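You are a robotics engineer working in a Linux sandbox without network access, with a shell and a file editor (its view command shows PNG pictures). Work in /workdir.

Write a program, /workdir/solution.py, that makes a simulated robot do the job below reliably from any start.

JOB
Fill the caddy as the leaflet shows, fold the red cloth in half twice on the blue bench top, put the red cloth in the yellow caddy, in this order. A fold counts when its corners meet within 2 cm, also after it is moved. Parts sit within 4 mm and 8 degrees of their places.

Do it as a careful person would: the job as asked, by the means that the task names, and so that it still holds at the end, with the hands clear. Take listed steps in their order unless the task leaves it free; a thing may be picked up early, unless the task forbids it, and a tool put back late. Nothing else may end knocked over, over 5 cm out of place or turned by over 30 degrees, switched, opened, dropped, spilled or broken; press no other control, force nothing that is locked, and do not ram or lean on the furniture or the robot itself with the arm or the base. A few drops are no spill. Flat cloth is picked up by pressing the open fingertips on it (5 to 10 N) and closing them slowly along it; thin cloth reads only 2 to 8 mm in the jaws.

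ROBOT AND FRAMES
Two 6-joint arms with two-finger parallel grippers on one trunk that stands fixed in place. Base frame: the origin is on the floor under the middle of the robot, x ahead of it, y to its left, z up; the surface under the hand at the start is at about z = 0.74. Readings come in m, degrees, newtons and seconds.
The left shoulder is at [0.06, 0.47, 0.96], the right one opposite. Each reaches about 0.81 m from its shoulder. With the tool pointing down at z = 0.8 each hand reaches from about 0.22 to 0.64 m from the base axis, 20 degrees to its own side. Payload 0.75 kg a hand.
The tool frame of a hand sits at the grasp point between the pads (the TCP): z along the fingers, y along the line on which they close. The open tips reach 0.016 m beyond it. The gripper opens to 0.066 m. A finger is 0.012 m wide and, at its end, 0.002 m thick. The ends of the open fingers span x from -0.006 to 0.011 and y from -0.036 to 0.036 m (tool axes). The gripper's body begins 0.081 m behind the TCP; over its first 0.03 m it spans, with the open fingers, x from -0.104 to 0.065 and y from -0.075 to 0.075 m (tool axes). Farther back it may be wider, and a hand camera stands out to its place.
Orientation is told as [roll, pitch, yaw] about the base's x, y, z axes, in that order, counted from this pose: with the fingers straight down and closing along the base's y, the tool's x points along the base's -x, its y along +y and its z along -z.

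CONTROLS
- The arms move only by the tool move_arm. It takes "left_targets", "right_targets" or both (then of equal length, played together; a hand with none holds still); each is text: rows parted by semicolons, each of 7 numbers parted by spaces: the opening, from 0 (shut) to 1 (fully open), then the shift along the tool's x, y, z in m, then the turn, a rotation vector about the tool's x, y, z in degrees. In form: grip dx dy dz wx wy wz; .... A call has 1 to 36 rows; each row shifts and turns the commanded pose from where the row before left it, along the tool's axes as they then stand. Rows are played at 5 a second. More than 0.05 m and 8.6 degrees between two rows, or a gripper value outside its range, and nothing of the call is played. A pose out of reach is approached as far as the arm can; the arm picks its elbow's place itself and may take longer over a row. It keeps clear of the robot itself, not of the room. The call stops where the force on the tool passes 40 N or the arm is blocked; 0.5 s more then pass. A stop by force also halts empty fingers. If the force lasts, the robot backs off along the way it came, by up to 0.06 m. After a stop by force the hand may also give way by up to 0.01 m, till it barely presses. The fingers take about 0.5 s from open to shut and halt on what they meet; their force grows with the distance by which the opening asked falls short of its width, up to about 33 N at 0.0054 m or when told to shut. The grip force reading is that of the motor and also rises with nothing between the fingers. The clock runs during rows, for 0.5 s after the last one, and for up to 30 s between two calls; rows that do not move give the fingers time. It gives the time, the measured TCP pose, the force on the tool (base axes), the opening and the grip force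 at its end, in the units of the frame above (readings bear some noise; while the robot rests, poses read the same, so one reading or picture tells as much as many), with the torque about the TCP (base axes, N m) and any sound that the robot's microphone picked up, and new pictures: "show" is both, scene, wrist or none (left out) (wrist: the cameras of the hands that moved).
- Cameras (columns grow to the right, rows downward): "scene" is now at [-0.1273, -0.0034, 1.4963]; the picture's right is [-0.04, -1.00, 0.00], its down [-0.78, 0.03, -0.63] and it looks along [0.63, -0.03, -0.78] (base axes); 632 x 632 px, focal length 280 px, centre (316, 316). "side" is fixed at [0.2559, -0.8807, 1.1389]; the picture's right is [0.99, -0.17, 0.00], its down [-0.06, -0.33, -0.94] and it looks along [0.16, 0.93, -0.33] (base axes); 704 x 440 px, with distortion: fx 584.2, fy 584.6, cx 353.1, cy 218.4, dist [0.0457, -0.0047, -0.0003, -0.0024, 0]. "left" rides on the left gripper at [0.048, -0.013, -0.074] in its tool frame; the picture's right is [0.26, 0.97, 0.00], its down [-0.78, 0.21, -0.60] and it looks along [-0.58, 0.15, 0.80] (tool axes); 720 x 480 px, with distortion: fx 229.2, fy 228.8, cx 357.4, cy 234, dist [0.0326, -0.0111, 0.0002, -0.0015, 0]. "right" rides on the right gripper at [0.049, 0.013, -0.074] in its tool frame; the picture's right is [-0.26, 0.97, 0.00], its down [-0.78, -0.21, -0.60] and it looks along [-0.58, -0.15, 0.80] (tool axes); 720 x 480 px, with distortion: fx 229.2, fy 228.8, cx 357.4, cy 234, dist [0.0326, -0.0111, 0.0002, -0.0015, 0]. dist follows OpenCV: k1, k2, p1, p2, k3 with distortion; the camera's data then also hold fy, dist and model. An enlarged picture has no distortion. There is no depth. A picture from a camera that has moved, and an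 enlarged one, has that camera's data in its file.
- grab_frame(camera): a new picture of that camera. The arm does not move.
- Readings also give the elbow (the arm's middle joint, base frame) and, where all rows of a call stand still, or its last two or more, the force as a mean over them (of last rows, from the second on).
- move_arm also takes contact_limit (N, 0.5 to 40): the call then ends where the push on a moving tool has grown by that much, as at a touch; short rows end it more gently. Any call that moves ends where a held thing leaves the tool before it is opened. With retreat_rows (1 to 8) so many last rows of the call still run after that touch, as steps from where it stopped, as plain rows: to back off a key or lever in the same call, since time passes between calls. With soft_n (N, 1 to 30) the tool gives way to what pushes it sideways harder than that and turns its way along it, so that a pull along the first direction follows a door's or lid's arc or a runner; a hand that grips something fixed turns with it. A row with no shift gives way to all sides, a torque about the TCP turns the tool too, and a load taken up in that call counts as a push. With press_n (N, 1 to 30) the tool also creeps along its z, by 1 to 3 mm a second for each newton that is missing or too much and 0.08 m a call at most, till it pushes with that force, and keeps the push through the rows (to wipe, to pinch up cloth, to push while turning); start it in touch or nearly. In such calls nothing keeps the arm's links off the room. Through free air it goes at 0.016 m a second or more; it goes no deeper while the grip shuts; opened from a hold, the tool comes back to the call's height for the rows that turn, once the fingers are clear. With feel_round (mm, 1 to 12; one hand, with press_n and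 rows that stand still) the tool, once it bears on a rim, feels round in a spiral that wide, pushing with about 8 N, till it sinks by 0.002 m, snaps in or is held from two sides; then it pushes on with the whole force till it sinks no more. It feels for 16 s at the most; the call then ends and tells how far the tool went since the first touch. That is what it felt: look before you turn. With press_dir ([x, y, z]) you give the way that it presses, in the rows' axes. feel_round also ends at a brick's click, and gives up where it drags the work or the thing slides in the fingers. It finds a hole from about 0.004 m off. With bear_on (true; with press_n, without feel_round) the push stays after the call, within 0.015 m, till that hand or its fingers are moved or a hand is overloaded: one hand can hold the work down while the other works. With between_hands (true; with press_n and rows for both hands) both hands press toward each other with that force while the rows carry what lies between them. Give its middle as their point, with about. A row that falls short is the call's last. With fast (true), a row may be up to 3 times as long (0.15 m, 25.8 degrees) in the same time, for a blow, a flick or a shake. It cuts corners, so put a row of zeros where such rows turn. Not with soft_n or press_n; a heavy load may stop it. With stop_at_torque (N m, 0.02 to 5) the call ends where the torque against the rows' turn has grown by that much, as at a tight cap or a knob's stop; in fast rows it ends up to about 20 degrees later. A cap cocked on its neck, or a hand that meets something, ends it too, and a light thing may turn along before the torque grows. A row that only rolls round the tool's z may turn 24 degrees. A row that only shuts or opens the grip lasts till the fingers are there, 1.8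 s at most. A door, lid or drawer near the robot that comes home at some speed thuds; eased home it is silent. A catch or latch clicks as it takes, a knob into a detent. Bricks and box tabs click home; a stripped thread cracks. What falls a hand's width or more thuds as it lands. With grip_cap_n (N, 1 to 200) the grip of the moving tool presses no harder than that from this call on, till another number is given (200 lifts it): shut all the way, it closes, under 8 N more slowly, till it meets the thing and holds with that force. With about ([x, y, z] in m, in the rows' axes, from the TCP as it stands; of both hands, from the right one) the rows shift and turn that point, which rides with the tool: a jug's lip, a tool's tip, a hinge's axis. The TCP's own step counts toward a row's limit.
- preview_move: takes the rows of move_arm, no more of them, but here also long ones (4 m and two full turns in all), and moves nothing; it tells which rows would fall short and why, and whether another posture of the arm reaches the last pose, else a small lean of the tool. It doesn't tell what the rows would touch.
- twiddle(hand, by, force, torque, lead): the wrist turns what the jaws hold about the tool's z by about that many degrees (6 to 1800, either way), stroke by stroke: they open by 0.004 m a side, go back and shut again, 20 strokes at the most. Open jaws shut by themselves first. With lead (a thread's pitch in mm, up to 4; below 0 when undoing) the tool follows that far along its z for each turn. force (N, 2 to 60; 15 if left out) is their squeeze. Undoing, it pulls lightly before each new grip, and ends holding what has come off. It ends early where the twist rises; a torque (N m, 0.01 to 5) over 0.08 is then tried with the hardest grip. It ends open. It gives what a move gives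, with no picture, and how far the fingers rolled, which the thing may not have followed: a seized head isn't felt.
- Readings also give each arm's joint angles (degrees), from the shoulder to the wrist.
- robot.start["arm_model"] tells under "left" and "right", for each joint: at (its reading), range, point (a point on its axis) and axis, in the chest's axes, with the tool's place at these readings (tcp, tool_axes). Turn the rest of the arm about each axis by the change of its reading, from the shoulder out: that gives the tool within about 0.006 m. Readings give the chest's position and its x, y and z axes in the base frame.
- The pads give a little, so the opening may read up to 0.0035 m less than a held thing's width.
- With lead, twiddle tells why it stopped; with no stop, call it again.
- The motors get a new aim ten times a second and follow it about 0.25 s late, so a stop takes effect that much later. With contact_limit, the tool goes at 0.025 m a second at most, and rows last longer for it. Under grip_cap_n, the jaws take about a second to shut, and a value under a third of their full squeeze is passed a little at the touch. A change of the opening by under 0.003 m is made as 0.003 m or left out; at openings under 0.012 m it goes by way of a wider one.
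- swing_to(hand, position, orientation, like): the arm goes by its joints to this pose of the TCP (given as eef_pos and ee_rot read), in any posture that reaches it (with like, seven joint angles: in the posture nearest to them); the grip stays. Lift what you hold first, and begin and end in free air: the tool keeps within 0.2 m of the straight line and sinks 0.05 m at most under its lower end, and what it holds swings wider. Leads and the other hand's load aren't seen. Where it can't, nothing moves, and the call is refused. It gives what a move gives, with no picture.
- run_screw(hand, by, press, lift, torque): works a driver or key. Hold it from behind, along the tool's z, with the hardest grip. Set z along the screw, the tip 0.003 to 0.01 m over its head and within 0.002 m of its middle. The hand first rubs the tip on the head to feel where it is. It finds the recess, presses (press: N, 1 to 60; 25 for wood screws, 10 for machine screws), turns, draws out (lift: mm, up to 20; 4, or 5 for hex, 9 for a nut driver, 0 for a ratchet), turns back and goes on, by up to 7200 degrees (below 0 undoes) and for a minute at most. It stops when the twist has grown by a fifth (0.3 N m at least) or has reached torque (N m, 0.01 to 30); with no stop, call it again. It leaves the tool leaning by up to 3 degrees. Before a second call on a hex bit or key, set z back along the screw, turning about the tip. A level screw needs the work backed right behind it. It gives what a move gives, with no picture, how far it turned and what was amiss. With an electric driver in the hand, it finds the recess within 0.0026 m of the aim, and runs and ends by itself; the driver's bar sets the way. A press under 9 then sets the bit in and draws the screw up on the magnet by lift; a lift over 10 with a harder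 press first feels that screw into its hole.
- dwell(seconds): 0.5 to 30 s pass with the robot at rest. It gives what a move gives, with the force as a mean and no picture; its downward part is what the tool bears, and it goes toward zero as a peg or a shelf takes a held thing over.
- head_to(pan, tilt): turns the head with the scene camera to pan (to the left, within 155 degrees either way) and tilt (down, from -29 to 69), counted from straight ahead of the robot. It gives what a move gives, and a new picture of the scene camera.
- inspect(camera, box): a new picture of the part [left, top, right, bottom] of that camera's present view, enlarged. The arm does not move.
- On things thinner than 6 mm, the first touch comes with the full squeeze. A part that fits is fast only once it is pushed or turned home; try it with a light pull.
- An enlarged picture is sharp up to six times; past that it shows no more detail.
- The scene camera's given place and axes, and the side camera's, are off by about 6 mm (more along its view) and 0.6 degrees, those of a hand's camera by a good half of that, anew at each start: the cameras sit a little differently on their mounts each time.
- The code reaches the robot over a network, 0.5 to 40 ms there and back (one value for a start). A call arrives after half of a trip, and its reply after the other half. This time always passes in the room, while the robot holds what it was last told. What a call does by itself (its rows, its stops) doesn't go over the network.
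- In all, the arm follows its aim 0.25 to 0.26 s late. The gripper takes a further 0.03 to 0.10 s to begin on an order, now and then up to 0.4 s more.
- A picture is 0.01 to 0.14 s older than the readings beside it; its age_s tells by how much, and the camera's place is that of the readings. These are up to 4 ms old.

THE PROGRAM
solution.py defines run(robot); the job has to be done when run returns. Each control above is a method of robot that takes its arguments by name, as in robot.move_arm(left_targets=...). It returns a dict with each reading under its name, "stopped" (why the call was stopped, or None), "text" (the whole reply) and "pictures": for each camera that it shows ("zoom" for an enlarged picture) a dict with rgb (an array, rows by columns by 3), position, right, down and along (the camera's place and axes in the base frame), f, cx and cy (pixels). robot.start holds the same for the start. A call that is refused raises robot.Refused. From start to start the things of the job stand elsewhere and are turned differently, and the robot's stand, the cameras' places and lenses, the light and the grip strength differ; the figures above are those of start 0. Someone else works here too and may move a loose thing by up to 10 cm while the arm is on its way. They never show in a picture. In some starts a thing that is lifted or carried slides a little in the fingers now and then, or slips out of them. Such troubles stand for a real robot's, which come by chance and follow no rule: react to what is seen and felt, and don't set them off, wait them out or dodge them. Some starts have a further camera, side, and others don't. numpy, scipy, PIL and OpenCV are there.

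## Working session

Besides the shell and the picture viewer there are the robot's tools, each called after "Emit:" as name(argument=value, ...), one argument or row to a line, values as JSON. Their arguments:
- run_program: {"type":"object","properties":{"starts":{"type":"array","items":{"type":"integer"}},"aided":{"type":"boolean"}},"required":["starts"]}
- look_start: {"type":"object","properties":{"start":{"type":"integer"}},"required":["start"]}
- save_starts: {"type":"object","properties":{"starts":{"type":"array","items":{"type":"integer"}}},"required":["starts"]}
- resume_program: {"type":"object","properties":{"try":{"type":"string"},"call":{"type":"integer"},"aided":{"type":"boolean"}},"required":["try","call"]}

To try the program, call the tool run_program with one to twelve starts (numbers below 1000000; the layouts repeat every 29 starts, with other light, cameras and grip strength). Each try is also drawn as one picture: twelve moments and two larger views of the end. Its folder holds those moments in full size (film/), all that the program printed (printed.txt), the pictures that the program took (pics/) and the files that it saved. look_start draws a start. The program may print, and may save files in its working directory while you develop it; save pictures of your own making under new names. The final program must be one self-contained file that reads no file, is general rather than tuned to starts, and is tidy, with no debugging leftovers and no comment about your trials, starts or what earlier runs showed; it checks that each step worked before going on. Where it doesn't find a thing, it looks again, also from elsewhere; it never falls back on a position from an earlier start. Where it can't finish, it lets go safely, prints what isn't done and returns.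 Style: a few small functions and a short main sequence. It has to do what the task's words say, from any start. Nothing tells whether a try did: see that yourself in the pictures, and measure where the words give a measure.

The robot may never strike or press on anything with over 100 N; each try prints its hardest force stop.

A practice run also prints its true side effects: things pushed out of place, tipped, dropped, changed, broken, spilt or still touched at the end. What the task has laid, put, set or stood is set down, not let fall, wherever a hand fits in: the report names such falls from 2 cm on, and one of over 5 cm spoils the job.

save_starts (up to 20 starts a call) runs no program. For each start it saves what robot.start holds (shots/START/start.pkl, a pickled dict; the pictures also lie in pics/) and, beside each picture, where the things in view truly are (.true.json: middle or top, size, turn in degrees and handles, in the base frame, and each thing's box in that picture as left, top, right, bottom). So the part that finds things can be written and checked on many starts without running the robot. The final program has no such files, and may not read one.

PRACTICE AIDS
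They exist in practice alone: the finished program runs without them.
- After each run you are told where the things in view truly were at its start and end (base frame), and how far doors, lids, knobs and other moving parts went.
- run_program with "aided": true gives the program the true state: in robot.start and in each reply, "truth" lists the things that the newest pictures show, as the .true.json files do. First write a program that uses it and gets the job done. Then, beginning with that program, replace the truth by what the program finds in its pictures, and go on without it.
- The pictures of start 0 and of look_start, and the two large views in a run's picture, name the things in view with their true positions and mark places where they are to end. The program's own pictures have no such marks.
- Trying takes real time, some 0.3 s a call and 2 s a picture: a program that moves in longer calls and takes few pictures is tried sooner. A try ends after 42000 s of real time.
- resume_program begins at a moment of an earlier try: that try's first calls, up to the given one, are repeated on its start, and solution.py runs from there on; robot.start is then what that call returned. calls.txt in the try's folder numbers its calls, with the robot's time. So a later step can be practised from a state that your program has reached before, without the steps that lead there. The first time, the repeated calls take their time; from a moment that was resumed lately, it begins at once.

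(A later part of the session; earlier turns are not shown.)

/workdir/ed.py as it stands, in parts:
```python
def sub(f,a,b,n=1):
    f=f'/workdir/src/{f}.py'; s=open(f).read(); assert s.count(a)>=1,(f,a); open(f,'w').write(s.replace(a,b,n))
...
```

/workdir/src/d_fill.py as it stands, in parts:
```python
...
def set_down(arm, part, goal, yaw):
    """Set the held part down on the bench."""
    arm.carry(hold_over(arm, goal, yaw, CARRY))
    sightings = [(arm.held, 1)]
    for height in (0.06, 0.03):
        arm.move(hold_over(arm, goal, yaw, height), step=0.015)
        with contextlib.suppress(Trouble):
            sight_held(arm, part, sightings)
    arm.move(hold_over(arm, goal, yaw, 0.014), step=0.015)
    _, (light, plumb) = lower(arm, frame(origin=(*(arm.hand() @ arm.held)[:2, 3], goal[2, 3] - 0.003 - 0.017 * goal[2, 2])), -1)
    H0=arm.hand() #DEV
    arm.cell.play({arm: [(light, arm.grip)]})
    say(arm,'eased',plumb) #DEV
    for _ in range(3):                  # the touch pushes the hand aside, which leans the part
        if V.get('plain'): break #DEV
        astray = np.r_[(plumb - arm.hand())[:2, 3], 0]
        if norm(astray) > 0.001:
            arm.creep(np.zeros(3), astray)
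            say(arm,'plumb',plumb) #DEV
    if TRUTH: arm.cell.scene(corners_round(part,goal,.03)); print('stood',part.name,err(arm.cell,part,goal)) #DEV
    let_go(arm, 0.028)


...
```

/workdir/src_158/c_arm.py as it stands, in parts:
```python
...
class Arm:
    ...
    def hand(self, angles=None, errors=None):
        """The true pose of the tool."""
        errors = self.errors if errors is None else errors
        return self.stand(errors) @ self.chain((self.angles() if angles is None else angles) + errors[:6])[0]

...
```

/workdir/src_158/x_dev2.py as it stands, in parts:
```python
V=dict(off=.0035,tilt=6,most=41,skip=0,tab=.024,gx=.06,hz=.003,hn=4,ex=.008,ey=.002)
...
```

```bash
cd /workdir && python3 - <<'E'
from ed import *
sub('d_fill',"        if V.get('plain'): break #DEV\n","")
sub('d_fill',"    H0=arm.hand() #DEV\n","")
E
./mkf.sh; cat src/f_fold.py
```

```text
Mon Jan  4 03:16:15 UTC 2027
# ---------------------------------------------------------------- handling the cloth

EX, EY = np.eye(3)[:2]
CREASE = 0.023                      # how much cloth stands above the fingertips in a pinch
CLEARANCE = 0.0105                  # between the bench's edge and fingertips that grip what hangs over it


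def box_round(points, margin):
    return list(itertools.product(*zip(np.min(points, 0) - margin, np.max(points, 0) + margin)))


def see_cloth(cell):
    """The cloth in an enlarged scene picture, with the arms aside."""
    cell.clear()
    view = cell.scene(box_round(Cloth(cell.turn_head(20)).outline, 0.04))
    cloth_truth(cell,'see',Cloth(view)) #DEV
    return Cloth(view)


def hover(arm, pose, cloth):
    """Go over a pose on the cloth, and measure the hand's place on the cloth's outline."""
    arm.swing(arm.eased(shifted(pose, UP * 0.13)))
    arm.jaws(1)
    view = arm.look()
    eye, information, met = cloth.fit(view)
    print('sight',arm.side,met.sum(),len(met),(gap(arm.eye(),eye)*U).round(1),cloth.shows(view)) #DEV
    if met.sum() >= 25 and norm(gap(view.pose, eye)[:3]) < 0.03:
        arm.doubt[[12, 13], [12, 13]] += 0.003 ** 2
        arm.learn_eye(eye, information)
    elif not cloth.shows(view):
        raise Trouble("the cloth isn't where it was")


def align(arm, pose, cloth, point, *ways):
    """Look closely at the cloth's sides that lie these ways from a point on it, with the hand turned as in
    the pose, and correct the arm's place by them."""
    rims = np.array([cloth.rim(point, way) for way in ways])
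    over = arm.eased(frame(pose[:3, :3], rims.mean(0)) @ frame(origin=(-0.035, *0.06 * pose[2, 1:3])) @ inv(TIP))
    arm.swing(arm.eased(shifted(over, UP * 0.07)))
    arm.jaws(0)
    arm.move(over)
    seen = Cloth(arm.look(box_round(rims, np.array([0.04, 0.04, 0]))))
    shift = sum(rim - seen.rim(rim - way * 0.022, way) for rim, way in zip(rims, ways))
    print('align',mm(shift)) #DEV
    if norm(shift) > 0.02:
        raise Trouble("the cloth isn't where it was")
    arm.errors = arm.errors + np.r_[np.zeros(12), shift, 0]
    arm.jaws(1)


def rise(arm):
    """Take the push off the bench and go up."""
    arm.cell.play({arm: [(shifted(arm.aim, UP * lift), arm.grip) for lift in (0.02, 0.04)]})
    arm.move(arm.eased(shifted(arm.hand(), UP * 0.1)))


def slide(arm, cloth, start, *goals):
    """Press the open fingertips on the cloth and slide it along the bench."""
    hover(arm, start, cloth)
    arm.press(start, 4)
    arm.move(*goals, step=0.015, press_n=7)
    say(arm,'slid',goals[-1]) #DEV
    rise(arm)


def clench(cell, arms):
    """Shut the fingers on cloth; where they halt with a weak grip, shut them anew."""
    cell.play({arm: [(arm.aim, 0)] for arm in arms}, grip_cap_n=200)
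    for slack in (0.03, 0.05, 0.015, 0.08):
        weak = [arm for arm in arms if arm.reading("gripper_force") < 14]
        if weak:
            print('FIRM',[(a.reading('finger_gap'),a.reading('gripper_force')) for a in weak]) #DEV
            cell.play({arm: [(arm.aim, arm.reading("finger_gap") / 0.066 + slack), (arm.aim, 0)] for arm in weak})


def slip_out(arm, way):
    """Let go of cloth that lies on the lower finger: that one stays, then slides out along a way."""
    across = arm.hand()[:3, 1] * np.sign(arm.hand()[2, 1])
    arm.cell.play({arm: [(shifted(arm.aim, across * 0.033 * x), x) for x in (0.2, 0.3, 0.4)]})
    hand = arm.hand()
    arm.move(*(arm.eased(shifted(hand, way * out + UP * up)) for out, up in ((0.035, 0.004), (0.055, 0.03), (0.06, 0.12))),
             step=0.015)


def pat(arm, point):
    """Press down a corner of the folded cloth, as its top layer may have curled up in the fingers."""
    pose = arm.eased(tip_pose(point, arm.bearing(point)))
    cloth_truth(arm.cell,'prepat',pic=True,F=frame(origin=point)) #DEV
    arm.grip = 0.1
    arm.move(arm.eased(shifted(pose, UP * 0.1)), arm.eased(shifted(pose, UP * 0.03)))
    arm.settle(arm.eased(shifted(pose, UP * 0.025)), 0.003, 2)
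    arm.move(pose, step=0.006)
    say(arm,'pat',pose); cloth_truth(arm.cell,'pat',pic=True,F=frame(origin=arm.tip())) #DEV
    rise(arm)
    arm.park()


# ---------------------------------------------------------------- the first fold

def pinch_pose(arm, point, yaw, most):
    """The pose for a pinch that leans no more than the arm needs; None if that is more than `most` degrees."""
    poses = (tip_pose(point, yaw, tilt) for tilt in rad(np.arange(6, most, 2)))
    return next((pose for pose in poses if arm.stretch(pose) < 0.572), None)


def right_limit(cell):
    """The y to which the cloth is brought for the right hand, which has to stay clear of the filled caddy."""
    tall = max(seat(cell.caddy, part)[1, 3] for part in PARTS)
    return max(0.0, caddy_corners(cell.caddy)[:, 1].max() + 0.04, tall + 0.13)


def fold_place(cell, cloth):
    """Where the middle of the cloth is to lie, so that both hands reach it."""
    return np.array([np.clip(cloth.middle[0] - 0.02, 0.395, 0.41), right_limit(cell) + cloth.width / 2, BENCH + 0.001])


def draw_near(cell, cloth):
    """Slide the flat cloth by its right edge to where the right hand reaches it."""
    start = cloth.rim(cloth.middle, -cloth.leftward) + cloth.leftward * 0.03 - UP * 0.001
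    goal = fold_place(cell, cloth) - EY * (cloth.width / 2 - 0.03)
    slide(cell.left, cloth, tip_pose(start, heading(-cloth.leftward)), tip_pose(goal, -np.pi / 2))


def middle_poses(cell, cloth, most):
    """For each hand, its pose for a pinch at its end of the cloth's middle line; None if out of reach."""
    poses = {}
    for arm, near, far, side, inset in ((cell.left, 0, 3, 1, 0.0125), (cell.right, 1, 2, -1, 0.01)):
        outward, farward = cloth.leftward * side, unit(cloth.corners[far] - cloth.corners[near])
        point = cloth.corners[[near, far]].mean(0) - outward * 0.036
        point = (cloth.rim(point, farward) + cloth.rim(point, -farward)) / 2 - farward * 0.0015 * side
        point = point + farward*V.get('poff',{}).get(arm.side,0) #DEV
        poses[arm] = pinch_pose(arm, cloth.rim(point, outward) - outward * inset - UP * 0.001, heading(-outward), most)
    return poses


def straddle(arm, pose):
    """Press the open fingertips on the cloth, anew if they land astray. Gives the aim without the push."""
    arm.jaws(0.85, grip_cap_n=200)
    for within in (0.003, 0.0045, np.inf):
        light = arm.press(pose, 8)
        astray = (arm.tip() - (pose @ TIP)[:3, 3]) @ pose[:3, 1]
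        print('astray',arm.side[0],mm(astray)) #DEV
        if abs(astray) < within:
            return light
        arm.cell.play({arm: [(shifted(light, UP * 0.012), arm.grip)]})


def nip(cell, poses):
    """Close the pressing fingertips of both hands slowly along the cloth."""
    light = {arm: straddle(arm, pose) for arm, pose in poses.items()}
    A=ab(cell,poses); land_note(cell,poses) #DEV
    cell.play({arm: [(shifted(arm.aim, -UP * 0.0002 * (i % 2)), x) for i, x in enumerate(np.linspace(0.785, 0.18, 10))]
               for arm in poses})
    cell.play({arm: [(light[arm], 0.18), (shifted(light[arm], UP * 0.0005), 0.18)] for arm in poses})
    clench(cell, poses)
    pinch_note(cell,poses,A) #DEV


def kinked(view, cloth):
    """Whether the ridge between the hands has a kink: its steep flanks show pale."""
    onward, across = np.mgrid[-0.05:0.05:0.001, -0.14:0.14:0.001, :1][:2]
    red = redness(sample(view.rgb, view.pixel(cloth.middle + onward * cloth.ahead + across * cloth.leftward)))
    print('kinks',np.sum(red < 0.65 * np.median(red))) #DEV
    return np.sum(red < 0.65 * np.median(red)) >= 300


def pinched_evenly(cell, cloth, depth, most):
    """Whether both hands hold the same ridge of cloth, and have drawn the near corners in by a finger's travel at most."""
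    view = cell.scene(box_round(cloth.outline, 0.04))
    drawn = [(cloth.corner(near, view) - cloth.corners[3 - near]) @ cloth.ahead + depth for near in (0, 1)]
    print('drawn',mm(drawn)) #DEV
    return (not kinked(view, cloth) and drawn[0] > 0.012 and max(drawn) < most
            and min(arm.reading("finger_gap") for arm in cell.arms) >= 0.0014)


def unpinch(cell):
    """Open the fingers along the cloth, and go up."""
    cell.play({arm: [(shifted(arm.loaded(arm.aim, -UP * 6), UP * 0.0002 * (i % 2)), x)
                     for i, x in enumerate(np.linspace(0, 1, 12))] for arm in cell.arms})
    for arm in cell.arms:
        rise(arm)


def smoothed(cell, depth):
    """The cloth as it lies once it is drawn from behind the robot's chest, and one half of it away from any ridge."""
    cloth = see_cloth(cell)
    for _ in range(2):
        ridges = np.maximum(depth - cloth.sides, 0) + 0.011 * cloth.hidden
        print('ridges',mm(ridges),cloth.hidden,mm(cloth.corners[:,0])) #DEV
        if ridges.max() < 0.011:
            break
        way = cloth.ahead * (-1 if cloth.corners[:2, 0].min() - ridges.max() > 0.245 else 1)
        point = cloth.middle + way * 0.075 + cloth.leftward * 0.13 * np.clip((ridges[0] - ridges[1]) / ridges.max() * 2, -1, 1)
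        arm, way = min(cell.arms, key=lambda arm: norm(point - arm.shoulder)), way * (ridges.max() + 0.012)
        goal = arm.eased(tip_pose(point + way, arm.bearing(point)))
        slide(arm, cloth, arm.eased(shifted(goal, -way)), goal)
        cloth = see_cloth(cell)
    return cloth


def lay_in_half(cell, cloth, poses):
    """Lift the cloth by its middle line, so that it hangs in two halves, and draw it over the bench toward the robot.
    The fingers lean inward, which keeps the crease taut and the halves square."""
    left, right = ((pose @ TIP)[:3, 3] for pose in poses.values())
    start = frame(turn(UP * heading(np.cross(left - right, UP))), (left + right) / 2)
    half = cloth.depth / 2
    hang, goal = half - CREASE, frame(origin=(0.335, *fold_place(cell, cloth)[1:]))
    rolls = {cell.left: rad(30), cell.right: rad(45)}
    holds = {arm: shifted(leaned(inv(start) @ poses[arm], EX * rad(lean)), EY * 0.003 * np.sign(lean))
             for arm, lean in ((cell.left, -16), (cell.right, 9))}

    def go(*stops):
        cell.move({arm: [arm.eased(line @ nudge([x, 0, z, 0, -rolls[arm] * roll, 0]) @ holds[arm])
                         for line, x, z, roll in stops] for arm in poses}, step=0.02)

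    for height in (0.02, half / 2, half + 0.02):
        go((start, 0, height, 0))
    for x, roll in ((0.085, 0), (0.145, 0.55), (0.2, 1)):
        go((goal, x, half + 0.02, roll))
    lnote(cell,'hang') #DEV
    go(*((goal, x, hang * height, roll) for x, height, roll in
         ((0.2, 1.08, 1), (0.165, 0.94, 1), (0.125, 0.82, 0.8), (0.088, 0.63, 0.65), (0.054, 0.41, 0.5),
          (0.024, 0.2, 0.4), (0, 0.063, 0.33))))
    lnote(cell,'down') #DEV
    cell.play({arm: [(arm.aim, 0.25), (arm.aim, 0.45)] for arm in poses})
    go((goal, -0.04, 0.012, 0.33), (goal, -0.045, 0.04, 0.33), (goal, -0.04, 0.13, 0.33))


def first_fold(cell, depth):
    """Fold the far half of the cloth, which is that deep, on the near half."""
    lean = 23
    for attempt in range(8):
        cloth = smoothed(cell, depth)
        poses = middle_poses(cell, cloth, lean)
        if any(pose is None for pose in poses.values()):
            draw_near(cell, cloth)
            lean += 10
            continue
        for arm, pose in poses.items():
            hover(arm, pose, cloth)
        align(cell.left, poses[cell.left], cloth, (poses[cell.left] @ TIP)[:3, 3] - cloth.leftward * 0.035, cloth.ahead)
        cell.left.move(shifted(poses[cell.left], UP * 0.06))
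        cell.cloth=cloth #DEV
        nip(cell, poses)
        if pinched_evenly(cell, cloth, depth, 0.033 + 0.003 * attempt):
            return lay_in_half(cell, cloth, poses)
        unpinch(cell)
    raise Trouble("the fingers don't get hold of the cloth's middle")


# ---------------------------------------------------------------- gripping the cloth at the bench's edge

# Where and how the left hand grips: its x on the bench's edge; how far the cloth is turned there; the hand's yaw, tilt and
# roll on the cloth; how far that hangs over; the left and right corner of its open side, and how far ahead of that side the
# grip is; from where the lower finger comes in; the least thickness of all the layers. Each has a form for a far edge.
EdgeGrip = collections.namedtuple("EdgeGrip", "x skew yaw tilt roll overhang corners inset outward least")
END_GRIP = EdgeGrip(0.39, 0, 0, 0, rad(-38), 0.0365, (3, 2), -0.06, (0, 0.035, 0), 0.0019)
CORNER_GRIP = EdgeGrip(0.375, 0, rad(45), 0, rad(-57), 0.038, (0, 1), 0.028, (-0.052, 0.019, 0), 0.003)
FAR_GRIPS = {END_GRIP: END_GRIP._replace(x=0.33, skew=rad(24), tilt=rad(28), inset=-0.04),
             CORNER_GRIP: CORNER_GRIP._replace(x=0.335, yaw=rad(55), tilt=rad(15), roll=rad(-54))}


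class Brink:
    """The bench's left edge, over which the folded cloth is slid so that a finger gets under it."""

    def __init__(self, cell, grip):
        """Find the edge; measure the cloth while it lies flat; feel for the edge with the hand turned as it will grip."""
        self.cell, self.arm, cloth = cell, cell.left, see_cloth(cell)
        xs, start = np.arange(grip.x - 0.06, grip.x + 0.1, 0.004), cloth.outline[:, 1].max()
        ys = find_brink(cell.scene(), xs, np.arange(start - 0.06, 1.1, 0.001)) + np.arange(-0.03, 0.03, 0.001)
        self.y = find_brink(cell.scene([(xs[0], ys[0], BENCH), (xs[-1], ys[-1], BENCH)]), xs, ys)
        print('brink',round(self.y,4)) #DEV
        self.grip = grip = FAR_GRIPS[grip] if self.y > 0.82 else grip
        self.axes = tip_pose(np.zeros(3), grip.yaw, grip.tilt, grip.roll)[:3, :3]
        left, right = map(cloth.corner, grip.corners)
        self.length = norm(left - right)
        self.offset = inv(self.anchor(cloth)) @ on_bench(left, heading(left - right) - np.pi / 2)
        self.errors = self.feel()

    def anchor(self, cloth):
        """What hangs over droops, so the cloth's place is measured at its right corner."""
        return cloth.side_frame(self.grip.corners[1], self.length - 0.05)

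    def feel(self):
        """Touch the bench's top and its side with shut fingers. Gives the arm's errors there."""
        arm, x, axes = self.arm, self.grip.x, turn(UP * self.grip.skew) @ self.axes
        top, side = (frame(axes, point - way * (np.abs(way @ axes[:, :2]) @ [0.006, 0.002])) @ inv(TIP)
                     for way, point in ((-UP, (x, self.y - 0.025, BENCH)), (-EY, (x, self.y, BENCH - 0.012))))
        arm.swing(arm.eased(shifted(top, UP * 0.1)))
        arm.jaws(0)
        arm.doubt[[13, 14], [13, 14]] += 0.005 ** 2
        self.cell.play({arm: [(arm.press(top, 4), 0)]})
        arm.move(shifted(top, UP * 0.02), shifted(side, EY * 0.021 + UP * 0.032), step=0.02)
        try:
            arm.move(shifted(side, EY * 0.021), step=0.01)
            self.cell.play({arm: [(shifted(arm.press(side, 2, -EY), EY * 0.012), 0)]})
        except Trouble:
            arm.errors[13] -= 0.007     # the fingers have met the bench too soon
            raise
        finally:
            arm.move(*(arm.eased(shifted(side, EY * 0.012 + UP * height)) for height in (0.025, 0.12)), step=0.02)
        arm.jaws(1)
        return arm.errors

    def slide_out(self):
        """Slide the cloth till its left side hangs over. Gives the cloth and a frame at its left corner."""
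        goal = on_bench((self.grip.x, self.y + self.grip.overhang), self.grip.skew) @ frame(origin=-EX * self.grip.inset)
        for slack in np.linspace(1, 1.8, 5):
            cloth = see_cloth(self.cell)
            corner = self.anchor(cloth) @ self.offset
            print('edge',(gap(goal,corner)*U).round(1)[[0,1,5]],round(self.length,3)); inF(self.cell,'edge',corner) #DEV
            miss = gap(corner, goal)[[0, 1, 5]]
            if np.all(np.abs(miss) / (0.02, 0.004, rad(4)) < slack):
                return cloth, corner
            lead = self.grip.overhang + 0.03 if miss[1] > 0 else self.length - 0.04     # pushed cloth would buckle
            touch = tip_pose((apply(inv(corner), cloth.middle)[0], -lead, 0.003), -np.pi / 2)
            slide(self.arm, cloth, corner @ touch, shifted(goal @ touch, EY * 0.0025 * np.sign(miss[1])))
        raise Trouble("the cloth doesn't slide to the bench's edge")

    def tab(self, corner):
        """How much of the overhanging cloth comes between the fingers."""
        return (apply(corner, EX * self.grip.inset)[1] - self.y - CLEARANCE) / corner[1, 1]

    def take(self, cloth, corner):
        """Grip all the overhanging layers from above and below. The lower finger rises as the jaws close,
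        and keeps off the bench while it could catch under its top."""
        arm, inset, outward = self.arm, self.grip.inset, corner[:3, :3] @ self.grip.outward
        shut = corner @ frame(self.axes, (inset, -self.tab(corner), 0)) @ inv(TIP)

        def opened(back, height, opening):
            lower = outward * back + UP * height + EY * np.interp(height, (-0.028, -0.02), (0.0045, 0))
            return shifted(shut, lower + shut[:3, 1] * np.sign(shut[2, 1]) * opening / 2)

        arm.errors, under = self.errors, 0.015 - 0.066 * abs(shut[2, 1])
        align(arm, shut, cloth, apply(corner, (inset, -self.grip.overhang - 0.025, 0.002)), -corner[:3, 0] * np.sign(inset))
        arm.move(arm.eased(opened(1, 0.03, 0.066)), arm.eased(opened(1, under, 0.066)), step=0.02)
        try:
            arm.move(opened(0, under, 0.066), step=0.015)
            arm.settle(opened(0, under, 0.066), 0.002, 2)
            say(arm,'under',opened(0, under, 0.066)) #DEV
            stages = np.linspace((under, 0.066), (0.002, 0.016), 9)[1:]
            self.cell.play({arm: list(zip(arm.aims([opened(0, *stage) for stage in stages]), stages[:, 1] / 0.066))})
            clench(self.cell, [arm])
            say(arm,'shut',opened(0,.002,.016)); inF(self.cell,'shut',corner,1); intool(arm) #DEV
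            if arm.reading("finger_gap") < self.grip.least:
                raise Trouble("the fingers haven't got all the layers of the cloth")
        except Trouble:
            arm.grip = 1
            arm.move(opened(0, under, 0.066), *(arm.eased(opened(1, height, 0.066)) for height in (under, 0.03)), step=0.015)
            raise


# ---------------------------------------------------------------- the second fold

def second_fold(cell, brink):
    """Take the left end of the once folded cloth by its faces and lay it over on the right end."""
    arm, inset, length, (cloth, strip) = cell.left, brink.grip.inset, brink.length, brink.slide_out()
    radius = length / 2 - brink.tab(strip)

    def over(across, height, roll, drift=np.zeros(3)):
        point = (inset, -length / 2 - across * radius, height * radius)
        return arm.eased(shifted(strip @ tip_pose(point, 0, brink.grip.tilt, rad(roll)), drift))

    def moved():
        return cloth.corner(1, cell.scene(box_round(cloth.corners[1:2], 0.05))) - cloth.corner(1)

    align(arm, over(1, 0, 45), cloth, apply(strip, (-0.035, 0.035 - length, 0.002)), strip[:3, 0], -strip[:3, 1])
    landing = arm.errors
    arm.move(shifted(arm.hand(), UP * 0.07))
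    brink.take(cloth, strip)
    drawn_in = np.clip(moved() @ strip[:3, :3], -0.004, 0.004)      # by the closing fingers
    offset = strip[:3, :3] @ (drawn_in * [-1, 2, 0] + [-0.0005, brink.y + 0.0055 - arm.tip()[1], 0])
    ascent = [over(-0.97, 0.08, -38), over(-0.88, 0.22, -38), over(-0.6, 0.42, -20), over(-0.3, 0.48, 5), over(0, 0.48, 30)]
    arm.move(*ascent, step=0.02)
    print('apex',arm.reading("finger_gap")) #DEV
    if arm.reading("finger_gap") < brink.grip.least:
        arm.move(*ascent[::-1], step=0.02)
        slip_out(arm, EY)
        raise Trouble("a layer of the cloth has slipped out of the fingers")
    print('switch',(gap(arm.hand(),arm.hand(None,landing))*U).round(1)) #DEV
    arm.errors = landing
    arm.move(over(0.3, 0.44, 45), over(0.55, 0.38, 45), over(0.75, 0.3, 45), step=0.02)
    drift = moved()
    print('offset',mm(offset)) #DEV
    for across, height in ((0.88, 0.22), (0.96, 0.16), (1, 0.09), (1, 0.09)):
        print('drift',mm(drawn_in),mm(drift+offset),round(length,3)); across<.9 and inF(cell,'mid',strip) #DEV
        arm.move(over(across, height, 45, drift + offset), step=0.015)
        drift += strip[:3, 1] * (strip[:3, 1] @ (moved() - drift))     # the lower half may be pulled along
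    arm.settle(over(1, 0.09, 45, drift + offset), 0.002, 2)
    print('drift',mm(drawn_in),mm(drift+offset),round(length,3)); say(arm,'laid',over(1, 0.09, 45, drift + offset)); inF(cell,'laid',strip,1) #DEV
    slip_out(arm, -strip[:3, 1])
    arm.park() #DEV
    inF(cell,'fold2',strip,1) #DEV


# ---------------------------------------------------------------- putting the cloth in the caddy

def turn_cloth(cell):
    """Turn the twice folded cloth round on the spot, so that its open corner becomes the near left one."""
    cloth = see_cloth(cell)
    middle = cloth.middle + UP * 0.003
    slide(cell.left, cloth, tip_pose(middle, heading(cloth.leftward)),
          *(tip_pose((0.42, *middle[1:]), yaw) for yaw in (0, -np.pi / 2)))


def lay_in(cell, brink, errors):
    """Lift the folded cloth by its open corner, let it hang, and lay it out in the bay, where the arm has these errors."""
    arm, (cloth, packet) = cell.left, brink.slide_out()
    size = np.array([cloth.depth, -brink.length, 0])
    brink.take(cloth, packet)
    held = inv(packet) @ arm.hand() @ TIP
    way, length = unit((size - held[:3, 3]) * [1, 1, 0]), norm((size - held[:3, 3])[:2]) - 0.008

    def over(corner, onward, height, lean=-29):
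        axes = turn(np.cross(way, UP) * rad(lean)) @ held[:3, :3]
        return arm.eased(corner @ frame(axes, held[:3, 3] * [1, 1, 0] + (way * onward + UP * height) * length) @ inv(TIP))

    arm.move(*(over(packet, *stop) for stop in ((0, 0.05, 0), (0.085, 0.25, -5), (0.25, 0.55, -13), (0.47, 0.8, -20),
                                                 (0.68, 0.97, -26), (0.76, 1.2))), step=0.02)
    cloth_truth(cell,'hang',pic=True); intool(arm) #DEV
    overview(cell)
    arm.errors = errors
    place = cell.caddy @ frame(origin=BAY + (0.009, -0.006, 0) - size / 2)
    if V.get('bench'): place=on_bench((.45,.12))@frame(origin=-size/2) #DEV
    arm.move(shifted(over(packet, 0.76, 1.55), -EY * 0.1), over(place, 0.3, 1.55), over(place, 0.8, 1.45),
             over(place, 0.82, 1.1))
    cloth_truth(cell,'over',pic=True,F=place) #DEV
    arm.move(*(over(place, onward, height) for onward, height in
               ((0.8, 0.98), (0.72, 0.9), (0.55, 0.72), (0.33, 0.5), (0.13, 0.27), (0, 0.07))), step=0.015)
    say(arm,'laid',over(place,0,.07)); cloth_truth(cell,'laid',pic=True,F=place) #DEV
    slip_out(arm, -place[:3, :3] @ way)
    pat(arm, apply(place, (0.018, -0.027, 0.006)))
    cloth_truth(cell,'in',pic=True,F=place) #DEV
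```

Emit:
run_program(
  starts=[367,369,372,363,365,340,342,344,346,350,353,355],
  aided=true,
)

```text
start 367: the program ran to its end; ended at 739 s after 639 calls; force stops 0; side effects: none; picture: runs/162_start367/film.png
truly, at the start (base frame, m): red capped bottle middle [0.289, -0.35, 0.782], turned 92.0 degrees; green capped bottle middle [0.371, -0.133, 0.782], turned 115.0 degrees; blue capped bottle middle [0.24, -0.276, 0.782], turned -91.0 degrees; purple capped bottle middle [0.265, -0.432, 0.782], turned -9.0 degrees; small spirit bottle middle [0.232, -0.227, 0.785], turned -100.0 degrees; thermometer case middle [0.604, -0.099, 0.807], turned -100.0 degrees; black labelling marker middle [0.612, -0.052, 0.807], turned -100.0 degrees; red cloth middle [0.418, 0.088, 0.741], its own corners [[0.254, 0.279, 0.741], [0.274, -0.103, 0.742], [0.573, -0.097, 0.741], [0.553, 0.285, 0.741]], 100% lying open; blue bench top top [0.56, 0.005, 0.74], turned -90.0 degrees; yellow caddy top [0.509, -0.32, 0.745], turned -172.0 degrees; yellow caddy middle [0.481, -0.324, 0.757], turned -172.0 degrees; pen stand middle [0.608, -0.076, 0.755], turned -100.0 degrees; leaflet middle [0.769, 0.062, 0.873], turned -94.0 degrees
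truly, at the end (base frame, m): red capped bottle middle [0.363, -0.233, 0.787], turned 105.0 degrees; green capped bottle middle [0.367, -0.281, 0.787], turned 95.0 degrees; blue capped bottle middle [0.372, -0.327, 0.787], turned -123.0 degrees; purple capped bottle middle [0.375, -0.373, 0.787], turned -4.0 degrees; small spirit bottle middle [0.378, -0.411, 0.789], turned -154.0 degrees; thermometer case middle [0.398, -0.439, 0.807], turned -92.0 degrees; black labelling marker middle [0.364, -0.441, 0.808], turned -141.0 degrees; red cloth middle [0.487, -0.314, 0.755], its own corners [[0.579, -0.388, 0.751], [0.578, -0.368, 0.746], [0.576, -0.38, 0.748], [0.574, -0.382, 0.749]], 25% lying open; blue bench top top [0.56, 0.005, 0.74], turned -90.0 degrees; yellow caddy top [0.5, -0.321, 0.745], turned -175.0 degrees

start 369: the program ran to its end; ended at 681 s after 596 calls; force stops 0; side effects: none; picture: runs/162_start369/film.png
truly, at the start (base frame, m): red capped bottle middle [0.276, -0.443, 0.782], turned 178.0 degrees; green capped bottle middle [0.284, -0.244, 0.782], turned 101.0 degrees; blue capped bottle middle [0.326, -0.587, 0.782], turned 141.0 degrees; purple capped bottle middle [0.334, -0.172, 0.782], turned 89.0 degrees; small spirit bottle middle [0.439, -0.173, 0.785], turned -179.0 degrees; thermometer case middle [0.614, -0.236, 0.807], turned -87.0 degrees; black labelling marker middle [0.612, -0.188, 0.807], turned -87.0 degrees; red cloth middle [0.377, 0.079, 0.741], its own corners [[0.209, 0.266, 0.741], [0.237, -0.115, 0.742], [0.536, -0.102, 0.741], [0.508, 0.278, 0.741]], 100% lying open; blue bench top top [0.56, -0.045, 0.74], turned -90.0 degrees; yellow caddy top [0.447, -0.434, 0.745], turned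 91.0 degrees; yellow caddy middle [0.447, -0.406, 0.757], turned 91.0 degrees; pen stand middle [0.613, -0.212, 0.755], turned -87.0 degrees
truly, at the end (base frame, m): red capped bottle middle [0.564, -0.34, 0.787], turned -110.0 degrees; green capped bottle middle [0.517, -0.334, 0.787], turned 124.0 degrees; blue capped bottle middle [0.47, -0.327, 0.787], turned -127.0 degrees; purple capped bottle middle [0.423, -0.322, 0.787], turned 49.0 degrees; small spirit bottle middle [0.386, -0.318, 0.789], turned 164.0 degrees; thermometer case middle [0.355, -0.331, 0.807], turned -84.0 degrees; black labelling marker middle [0.358, -0.297, 0.808], turned -94.0 degrees; red cloth middle [0.444, -0.453, 0.758], its own corners [[0.358, -0.527, 0.751], [0.37, -0.529, 0.746], [0.359, -0.524, 0.747], [0.365, -0.525, 0.75]], 24% lying open; blue bench top top [0.56, -0.045, 0.74], turned -90.0 degrees; yellow caddy top [0.449, -0.454, 0.745], turned 83.0 degrees; yellow caddy middle [0.453, -0.427, 0.757], turned 83.0 degrees

start 372: the program ran to its end; ended at 829 s after 714 calls; force stops 0; side effects: none; picture: runs/162_start372/film.png
truly, at the start (base frame, m): red capped bottle middle [0.28, -0.271, 0.782], turned 38.0 degrees; green capped bottle middle [0.263, -0.107, 0.782], turned -157.0 degrees; blue capped bottle middle [0.361, -0.404, 0.782], turned 89.0 degrees; purple capped bottle middle [0.434, -0.023, 0.782], turned 118.0 degrees; small spirit bottle middle [0.528, -0.03, 0.785], turned 12.0 degrees; thermometer case middle [0.597, 0.017, 0.807], turned -102.0 degrees; black labelling marker middle [0.607, 0.064, 0.807], turned -102.0 degrees; red cloth middle [0.386, 0.219, 0.741], its own corners [[0.214, 0.403, 0.741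], [0.25, 0.022, 0.742], [0.548, 0.041, 0.741], [0.513, 0.421, 0.741]], 100% lying open; blue bench top top [0.56, 0.105, 0.74], turned -90.0 degrees; yellow caddy top [0.51, -0.223, 0.745], turned 166.0 degrees; yellow caddy middle [0.483, -0.216, 0.757], turned 166.0 degrees; pen stand middle [0.602, 0.04, 0.755], turned -102.0 degrees
truly, at the end (base frame, m): red capped bottle middle [0.443, -0.082, 0.787], turned -3.0 degrees; green capped bottle middle [0.425, -0.125, 0.787], turned 169.0 degrees; blue capped bottle middle [0.407, -0.168, 0.787], turned 102.0 degrees; purple capped bottle middle [0.388, -0.213, 0.787], turned 102.0 degrees; small spirit bottle middle [0.374, -0.248, 0.789], turned -4.0 degrees; thermometer case middle [0.379, -0.282, 0.807], turned -167.0 degrees; black labelling marker middle [0.346, -0.269, 0.808], turned -147.0 degrees; red cloth middle [0.512, -0.231, 0.751], its own corners [[0.559, -0.334, 0.752], [0.555, -0.329, 0.746], [0.556, -0.336, 0.748], [0.556, -0.331, 0.75]], 27% lying open; blue bench top top [0.56, 0.105, 0.74], turned -90.0 degrees; yellow caddy top [0.523, -0.222, 0.745], turned 158.0 degrees; blue cool pack middle [0.31, -0.905, 0.748], turned -6.0 degrees

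start 363: the program ran to its end; ended at 805 s after 691 calls; force stops 0; side effects: none; picture: runs/162_start363/film.png
truly, at the start (base frame, m): red capped bottle middle [0.269, -0.39, 0.782], turned 78.0 degrees; green capped bottle middle [0.504, -0.156, 0.782], turned 27.0 degrees; blue capped bottle middle [0.258, -0.124, 0.782], turned -127.0 degrees; purple capped bottle middle [0.266, -0.27, 0.782], turned -100.0 degrees; small spirit bottle middle [0.333, -0.142, 0.785], turned -177.0 degrees; thermometer case middle [0.601, -0.099, 0.807], turned -97.0 degrees; black labelling marker middle [0.606, -0.051, 0.807], turned -97.0 degrees; red cloth middle [0.405, 0.165, 0.741], its own corners [[0.226, 0.342, 0.741], [0.277, -0.037, 0.742], [0.574, -0.007, 0.741], [0.524, 0.372, 0.741]], 100% lying open; blue bench top top [0.56, 0.005, 0.74], turned -90.0 degrees; yellow caddy top [0.47, -0.416, 0.745], turned 52.0 degrees; yellow caddy middle [0.487, -0.394, 0.757], turned 52.0 degrees; pen stand middle [0.603, -0.075, 0.755], turned -97.0 degrees; leaflet middle [0.772, 0.074, 0.873], turned -85.0 degrees
truly, at the end (base frame, m): red capped bottle middle [0.625, -0.373, 0.787], turned 86.0 degrees; green capped bottle middle [0.587, -0.342, 0.787], turned 17.0 degrees; blue capped bottle middle [0.551, -0.311, 0.787], turned -165.0 degrees; purple capped bottle middle [0.514, -0.283, 0.787], turned -135.0 degrees; small spirit bottle middle [0.486, -0.258, 0.789], turned 168.0 degrees; thermometer case middle [0.451, -0.253, 0.807], turned -112.0 degrees; black labelling marker middle [0.473, -0.226, 0.807], turned -118.0 degrees; red cloth middle [0.481, -0.414, 0.753], its own corners [[0.367, -0.411, 0.751], [0.379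, -0.414, 0.746], [0.368, -0.413, 0.748], [0.371, -0.417, 0.75]], 26% lying open; blue bench top top [0.56, 0.005, 0.74], turned -90.0 degrees; yellow caddy top [0.466, -0.409, 0.745], turned 51.0 degrees

start 365: the program ran to its end; ended at 824 s after 702 calls; force stops 0; side effects: none; picture: runs/162_start365/film.png
truly, at the start (base frame, m): red capped bottle middle [0.284, -0.278, 0.782], turned 172.0 degrees; green capped bottle middle [0.231, 0.011, 0.782], turned -156.0 degrees; blue capped bottle middle [0.329, -0.41, 0.782], turned 44.0 degrees; purple capped bottle middle [0.265, -0.171, 0.782], turned 130.0 degrees; small spirit bottle middle [0.48, -0.023, 0.785], turned 166.0 degrees; thermometer case middle [0.608, 0.017, 0.807], turned -90.0 degrees; black labelling marker middle [0.608, 0.065, 0.807], turned -90.0 degrees; red cloth middle [0.415, 0.232, 0.741], its own corners [[0.245, 0.417, 0.741], [0.277, 0.036, 0.742], [0.576, 0.052, 0.741], [0.544, 0.433, 0.741]], 100% lying open; blue bench top top [0.56, 0.105, 0.74], turned -90.0 degrees; yellow caddy top [0.455, -0.172, 0.745], turned -90.0 degrees; yellow caddy middle [0.455, -0.2, 0.757], turned -90.0 degrees; pen stand middle [0.608, 0.041, 0.755], turned -90.0 degrees
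truly, at the end (base frame, m): red capped bottle middle [0.368, -0.31, 0.787], turned 169.0 degrees; green capped bottle middle [0.415, -0.308, 0.787], turned 170.0 degrees; blue capped bottle middle [0.462, -0.305, 0.787], turned 58.0 degrees; purple capped bottle middle [0.508, -0.303, 0.787], turned 104.0 degrees; small spirit bottle middle [0.545, -0.3, 0.789], turned 179.0 degrees; thermometer case middle [0.575, -0.281, 0.807], turned -154.0 degrees; black labelling marker middle [0.577, -0.316, 0.808], turned -121.0 degrees; red cloth middle [0.455, -0.184, 0.751], its own corners [[0.531, -0.103, 0.751], [0.527, -0.103, 0.746], [0.538, -0.105, 0.747], [0.529, -0.109, 0.749]], 28% lying open; blue bench top top [0.56, 0.105, 0.74], turned -90.0 degrees; yellow caddy top [0.459, -0.177, 0.745], turned -87.0 degrees; blue cool pack middle [0.31, -0.905, 0.748], turned -6.0 degrees

start 340: the program ran to its end; ended at 683 s after 609 calls; force stops 0; side effects: none; picture: runs/162_start340/film.png
truly, at the start (base frame, m): red capped bottle middle [0.276, -0.443, 0.782], turned 178.0 degrees; green capped bottle middle [0.284, -0.244, 0.782], turned 101.0 degrees; blue capped bottle middle [0.326, -0.587, 0.782], turned 141.0 degrees; purple capped bottle middle [0.334, -0.172, 0.782], turned 89.0 degrees; small spirit bottle middle [0.439, -0.173, 0.785], turned -179.0 degrees; thermometer case middle [0.614, -0.236, 0.807], turned -87.0 degrees; black labelling marker middle [0.612, -0.188, 0.807], turned -87.0 degrees; red cloth middle [0.377, 0.079, 0.741], its own corners [[0.209, 0.266, 0.741], [0.237, -0.115, 0.742], [0.536, -0.102, 0.741], [0.508, 0.278, 0.741]], 100% lying open; blue bench top top [0.56, -0.045, 0.74],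 turned -90.0 degrees; yellow caddy top [0.447, -0.434, 0.745], turned 91.0 degrees; yellow caddy middle [0.447, -0.406, 0.757], turned 91.0 degrees
truly, at the end (base frame, m): red capped bottle middle [0.561, -0.34, 0.787], turned 122.0 degrees; green capped bottle middle [0.515, -0.334, 0.787], turned 124.0 degrees; blue capped bottle middle [0.467, -0.327, 0.787], turned -139.0 degrees; purple capped bottle middle [0.42, -0.321, 0.787], turned 59.0 degrees; small spirit bottle middle [0.384, -0.317, 0.789], turned 167.0 degrees; thermometer case middle [0.353, -0.332, 0.807], turned -84.0 degrees; black labelling marker middle [0.355, -0.296, 0.808], turned -92.0 degrees; red cloth middle [0.455, -0.449, 0.753], its own corners [[0.36, -0.519, 0.751], [0.369, -0.512, 0.746], [0.363, -0.511, 0.748], [0.366, -0.511, 0.75]], 26% lying open; blue bench top top [0.56, -0.045, 0.74], turned -90.0 degrees; yellow caddy top [0.447, -0.454, 0.745], turned 83.0 degrees; yellow caddy middle [0.45, -0.426, 0.757], turned 83.0 degrees

start 342: the program ran to its end; ended at 686 s after 620 calls; force stops 0; side effects: none; picture: runs/162_start342/film.png
truly, at the start (base frame, m): red capped bottle middle [0.268, -0.536, 0.782], turned 158.0 degrees; green capped bottle middle [0.476, -0.12, 0.782], turned 154.0 degrees; blue capped bottle middle [0.276, -0.342, 0.782], turned -62.0 degrees; purple capped bottle middle [0.237, -0.421, 0.782], turned -87.0 degrees; small spirit bottle middle [0.385, -0.136, 0.785], turned 146.0 degrees; thermometer case middle [0.615, -0.082, 0.807], turned -71.0 degrees; black labelling marker middle [0.599, -0.037, 0.807], turned -71.0 degrees; red cloth middle [0.385, 0.134, 0.741], its own corners [[0.227,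 0.329, 0.741], [0.236, -0.053, 0.742], [0.534, -0.055, 0.741], [0.526, 0.327, 0.741]], 100% lying open; blue bench top top [0.56, 0.005, 0.74], turned -90.0 degrees; yellow caddy top [0.453, -0.36, 0.745], turned 12.0 degrees; yellow caddy middle [0.48, -0.354, 0.757], turned 12.0 degrees; pen stand middle [0.607, -0.06, 0.755], turned -71.0 degrees; leaflet middle [0.773, 0.085, 0.873], turned -90.0 degrees
truly, at the end (base frame, m): red capped bottle middle [0.599, -0.423, 0.787], turned 175.0 degrees; green capped bottle middle [0.587, -0.377, 0.787], turned 130.0 degrees; blue capped bottle middle [0.576, -0.332, 0.787], turned -74.0 degrees; purple capped bottle middle [0.564, -0.286, 0.787], turned -77.0 degrees; small spirit bottle middle [0.556, -0.25, 0.789], turned 125.0 degrees; thermometer case middle [0.531, -0.227, 0.807], turned -65.0 degrees; black labelling marker middle [0.566, -0.218, 0.807], turned -116.0 degrees; red cloth middle [0.452, -0.357, 0.75], its own corners [[0.349, -0.301, 0.751], [0.355, -0.308, 0.746], [0.354, -0.296, 0.748], [0.361, -0.306, 0.749]], 27% lying open; blue bench top top [0.56, 0.005, 0.74], turned -90.0 degrees; yellow caddy top [0.45, -0.359, 0.745], turned 14.0 degrees

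start 344: the program ran to its end; ended at 766 s after 670 calls; force stops 0; side effects: none; picture: runs/162_start344/film.png
truly, at the start (base frame, m): red capped bottle middle [0.274, -0.332, 0.782], turned -130.0 degrees; green capped bottle middle [0.273, -0.052, 0.782], turned -88.0 degrees; blue capped bottle middle [0.34, -0.419, 0.782], turned 169.0 degrees; purple capped bottle middle [0.272, -0.188, 0.782], turned 21.0 degrees; small spirit bottle middle [0.237, -0.244, 0.785], turned 54.0 degrees; thermometer case middle [0.599, -0.02, 0.807], turned -84.0 degrees; black labelling marker middle [0.595, 0.028, 0.807], turned -84.0 degrees; red cloth middle [0.403, 0.221, 0.741], its own corners [[0.24, 0.412, 0.741], [0.259, 0.03, 0.742], [0.557, 0.036, 0.741], [0.538, 0.417, 0.741]], 100% lying open; blue bench top top [0.56, 0.105, 0.74], turned -90.0 degrees; yellow caddy top [0.455, -0.172, 0.745], turned -90.0 degrees; yellow caddy middle [0.455, -0.2, 0.757], turned -90.0 degrees
truly, at the end (base frame, m): red capped bottle middle [0.373, -0.293, 0.787], turned -124.0 degrees; green capped bottle middle [0.42, -0.288, 0.787], turned -112.0 degrees; blue capped bottle middle [0.467, -0.282, 0.787], turned -175.0 degrees; purple capped bottle middle [0.513, -0.277, 0.787], turned -3.0 degrees; small spirit bottle middle [0.551, -0.273, 0.789], turned 78.0 degrees; thermometer case middle [0.579, -0.253, 0.807], turned -135.0 degrees; black labelling marker middle [0.582, -0.288, 0.807], turned -121.0 degrees; red cloth middle [0.466, -0.151, 0.758], its own corners [[0.528, -0.056, 0.753], [0.526, -0.065, 0.746], [0.531, -0.063, 0.748], [0.526, -0.066, 0.75]], 23% lying open; blue bench top top [0.56, 0.105, 0.74], turned -90.0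 degrees; yellow caddy top [0.458, -0.155, 0.745], turned -84.0 degrees; blue cool pack middle [0.31, -0.905, 0.748], turned -6.0 degrees

start 346: the program ran to its end; ended at 861 s after 727 calls; force stops 0; side effects: none; picture: runs/162_start346/film.png
truly, at the start (base frame, m): red capped bottle middle [0.286, -0.228, 0.782], turned -8.0 degrees; green capped bottle middle [0.275, -0.078, 0.782], turned -94.0 degrees; blue capped bottle middle [0.281, -0.354, 0.782], turned 61.0 degrees; purple capped bottle middle [0.536, -0.022, 0.782], turned -164.0 degrees; small spirit bottle middle [0.361, -0.014, 0.785], turned -85.0 degrees; thermometer case middle [0.612, 0.018, 0.807], turned -93.0 degrees; black labelling marker middle [0.615, 0.066, 0.807], turned -93.0 degrees; red cloth middle [0.413, 0.227, 0.741], its own corners [[0.25, 0.419, 0.741], [0.268, 0.037, 0.742], [0.566, 0.041, 0.741], [0.549, 0.423, 0.741]], 100% lying open; blue bench top top [0.56, 0.105, 0.74], turned -90.0 degrees; yellow caddy top [0.515, -0.244, 0.745], turned 166.0 degrees; pen stand middle [0.613, 0.042, 0.755], turned -93.0 degrees; yellow caddy middle [0.488, -0.237, 0.757], turned 166.0 degrees; leaflet middle [0.79, 0.27, 0.873], turned -93.0 degrees
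truly, at the end (base frame, m): red capped bottle middle [0.445, -0.11, 0.787], turned -31.0 degrees; green capped bottle middle [0.428, -0.153, 0.787], turned -117.0 degrees; blue capped bottle middle [0.41, -0.197, 0.787], turned 55.0 degrees; purple capped bottle middle [0.392, -0.241, 0.787], turned -132.0 degrees; small spirit bottle middle [0.379, -0.277, 0.789], turned -114.0 degrees; thermometer case middle [0.385, -0.311, 0.807], turned -145.0 degrees; black labelling marker middle [0.352, -0.299, 0.808], turned -145.0 degrees; red cloth middle [0.526, -0.257, 0.752], its own corners [[0.581, -0.355, 0.751], [0.575, -0.351, 0.746], [0.574, -0.358, 0.748], [0.576, -0.352, 0.749]], 26% lying open; blue bench top top [0.56, 0.105, 0.74], turned -90.0 degrees; yellow caddy top [0.528, -0.248, 0.745], turned 159.0 degrees; blue cool pack middle [0.31, -0.905, 0.748], turned -6.0 degrees

start 350: the program ran to its end; ended at 683 s after 600 calls; force stops 0; side effects: none; picture: runs/162_start350/film.png
truly, at the start (base frame, m): red capped bottle middle [0.282, -0.304, 0.782], turned -56.0 degrees; green capped bottle middle [0.397, -0.052, 0.782], turned 5.0 degrees; blue capped bottle middle [0.316, -0.368, 0.782], turned 23.0 degrees; purple capped bottle middle [0.464, -0.014, 0.782], turned 4.0 degrees; small spirit bottle middle [0.246, -0.028, 0.785], turned -48.0 degrees; thermometer case middle [0.563, -0.085, 0.807], turned -83.0 degrees; black labelling marker middle [0.558, -0.037, 0.807], turned -83.0 degrees; red cloth middle [0.399, 0.239, 0.741], its own corners [[0.241, 0.434, 0.741], [0.25, 0.052, 0.742], [0.549, 0.05, 0.741], [0.539, 0.432, 0.741]], 100% lying open; blue bench top top [0.56, 0.105, 0.74], turned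 -90.0 degrees; yellow caddy top [0.516, -0.311, 0.745], turned 104.0 degrees; yellow caddy middle [0.509, -0.284, 0.757], turned 104.0 degrees; pen stand middle [0.561, -0.061, 0.755], turned -83.0 degrees
truly, at the end (base frame, m): red capped bottle middle [0.598, -0.169, 0.787], turned 23.0 degrees; green capped bottle middle [0.552, -0.179, 0.787], turned 27.0 degrees; blue capped bottle middle [0.505, -0.185, 0.787], turned 75.0 degrees; purple capped bottle middle [0.459, -0.194, 0.787], turned -10.0 degrees; small spirit bottle middle [0.421, -0.202, 0.789], turned -78.0 degrees; thermometer case middle [0.395, -0.225, 0.807], turned -87.0 degrees; black labelling marker middle [0.389, -0.19, 0.807], turned -91.0 degrees; red cloth middle [0.528, -0.315, 0.755], its own corners [[0.459, -0.401, 0.751], [0.472, -0.402, 0.746], [0.461, -0.402, 0.746], [0.461, -0.397, 0.749]], 26% lying open; blue bench top top [0.56, 0.105, 0.74], turned -90.0 degrees; yellow caddy top [0.523, -0.313, 0.745], turned 100.0 degrees; blue cool pack middle [0.31, -0.905, 0.748], turned -6.0 degrees

start 353: the program ran to its end; ended at 667 s after 575 calls; force stops 0; side effects: none; picture: runs/162_start353/film.png
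truly, at the start (base frame, m): red capped bottle middle [0.425, -0.064, 0.782], turned -15.0 degrees; green capped bottle middle [0.255, -0.274, 0.782], turned 129.0 degrees; blue capped bottle middle [0.324, -0.402, 0.782], turned 24.0 degrees; purple capped bottle middle [0.341, -0.031, 0.782], turned 10.0 degrees; small spirit bottle middle [0.258, -0.141, 0.785], turned -146.0 degrees; thermometer case middle [0.545, -0.059, 0.807], turned -55.0 degrees; black labelling marker middle [0.518, -0.02, 0.807], turned -55.0 degrees; red cloth middle [0.401, 0.272, 0.741], its own corners [[0.262, 0.482, 0.741], [0.234, 0.1, 0.742], [0.531, 0.069, 0.741], [0.559, 0.45, 0.741]], 100% lying open; blue bench top top [0.56, 0.105, 0.74], turned -90.0 degrees; yellow caddy top [0.507, -0.285, 0.745], turned 81.0 degrees; yellow caddy middle [0.511, -0.257, 0.757], turned 81.0 degrees; pen stand middle [0.531, -0.039, 0.755], turned -55.0 degrees
truly, at the end (base frame, m): red capped bottle middle [0.634, -0.205, 0.787], turned -6.0 degrees; green capped bottle middle [0.589, -0.192, 0.787], turned 115.0 degrees; blue capped bottle middle [0.543, -0.178, 0.787], turned 57.0 degrees; purple capped bottle middle [0.497, -0.166, 0.787], turned -17.0 degrees; small spirit bottle middle [0.461, -0.156, 0.789], turned -171.0 degrees; thermometer case middle [0.428, -0.166, 0.807], turned -64.0 degrees; black labelling marker middle [0.436, -0.133, 0.807], turned -63.0 degrees; red cloth middle [0.502, -0.298, 0.753], its own corners [[0.406, -0.359, 0.751], [0.413, -0.36, 0.746], [0.406, -0.356, 0.746], [0.411, -0.351, 0.75]], 26% lying open; blue bench top top [0.56, 0.105, 0.74], turned -90.0 degrees; yellow caddy top [0.505, -0.301, 0.745], turned 75.0 degrees; blue cool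 pack middle [0.31, -0.905, 0.748], turned -6.0 degrees

start 355: the program ran to its end; ended at 700 s after 620 calls; force stops 0; side effects: none; picture: runs/162_start355/film.png
truly, at the start (base frame, m): red capped bottle middle [0.364, -0.163, 0.782], turned 6.0 degrees; green capped bottle middle [0.26, -0.416, 0.782], turned 12.0 degrees; blue capped bottle middle [0.33, -0.567, 0.782], turned -50.0 degrees; purple capped bottle middle [0.254, -0.258, 0.782], turned 51.0 degrees; small spirit bottle middle [0.254, -0.187, 0.785], turned 55.0 degrees; thermometer case middle [0.611, -0.166, 0.807], turned -106.0 degrees; black labelling marker middle [0.625, -0.12, 0.807], turned -106.0 degrees; red cloth middle [0.384, 0.06, 0.741], its own corners [[0.226, 0.256, 0.741], [0.234, -0.127, 0.742], [0.533, -0.13, 0.741], [0.525, 0.252, 0.741]], 100% lying open; blue bench top top [0.56, -0.045, 0.74], turned -90.0 degrees; yellow caddy top [0.455, -0.322, 0.745], turned -90.0 degrees; yellow caddy middle [0.455, -0.35, 0.757], turned -90.0 degrees; pen stand middle [0.618, -0.143, 0.755], turned -106.0 degrees; leaflet middle [0.754, 0.155, 0.873], turned -92.0 degrees
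truly, at the end (base frame, m): red capped bottle middle [0.362, -0.446, 0.787], turned -33.0 degrees; green capped bottle middle [0.409, -0.446, 0.787], turned -5.0 degrees; blue capped bottle middle [0.456, -0.445, 0.787], turned -29.0 degrees; purple capped bottle middle [0.502, -0.444, 0.787], turned 3.0 degrees; small spirit bottle middle [0.541, -0.442, 0.789], turned -30.0 degrees; thermometer case middle [0.57, -0.425, 0.807], turned -145.0 degrees; black labelling marker middle [0.571, -0.459, 0.808], turned -100.0 degrees; red cloth middle [0.453, -0.325, 0.754], its own corners [[0.534, -0.243, 0.753], [0.513, -0.238, 0.746], [0.522, -0.239, 0.747], [0.531, -0.245, 0.75]], 25% lying open; blue bench top top [0.56, -0.045, 0.74], turned -90.0 degrees; yellow caddy top [0.458, -0.316, 0.745], turned -89.0 degrees
```

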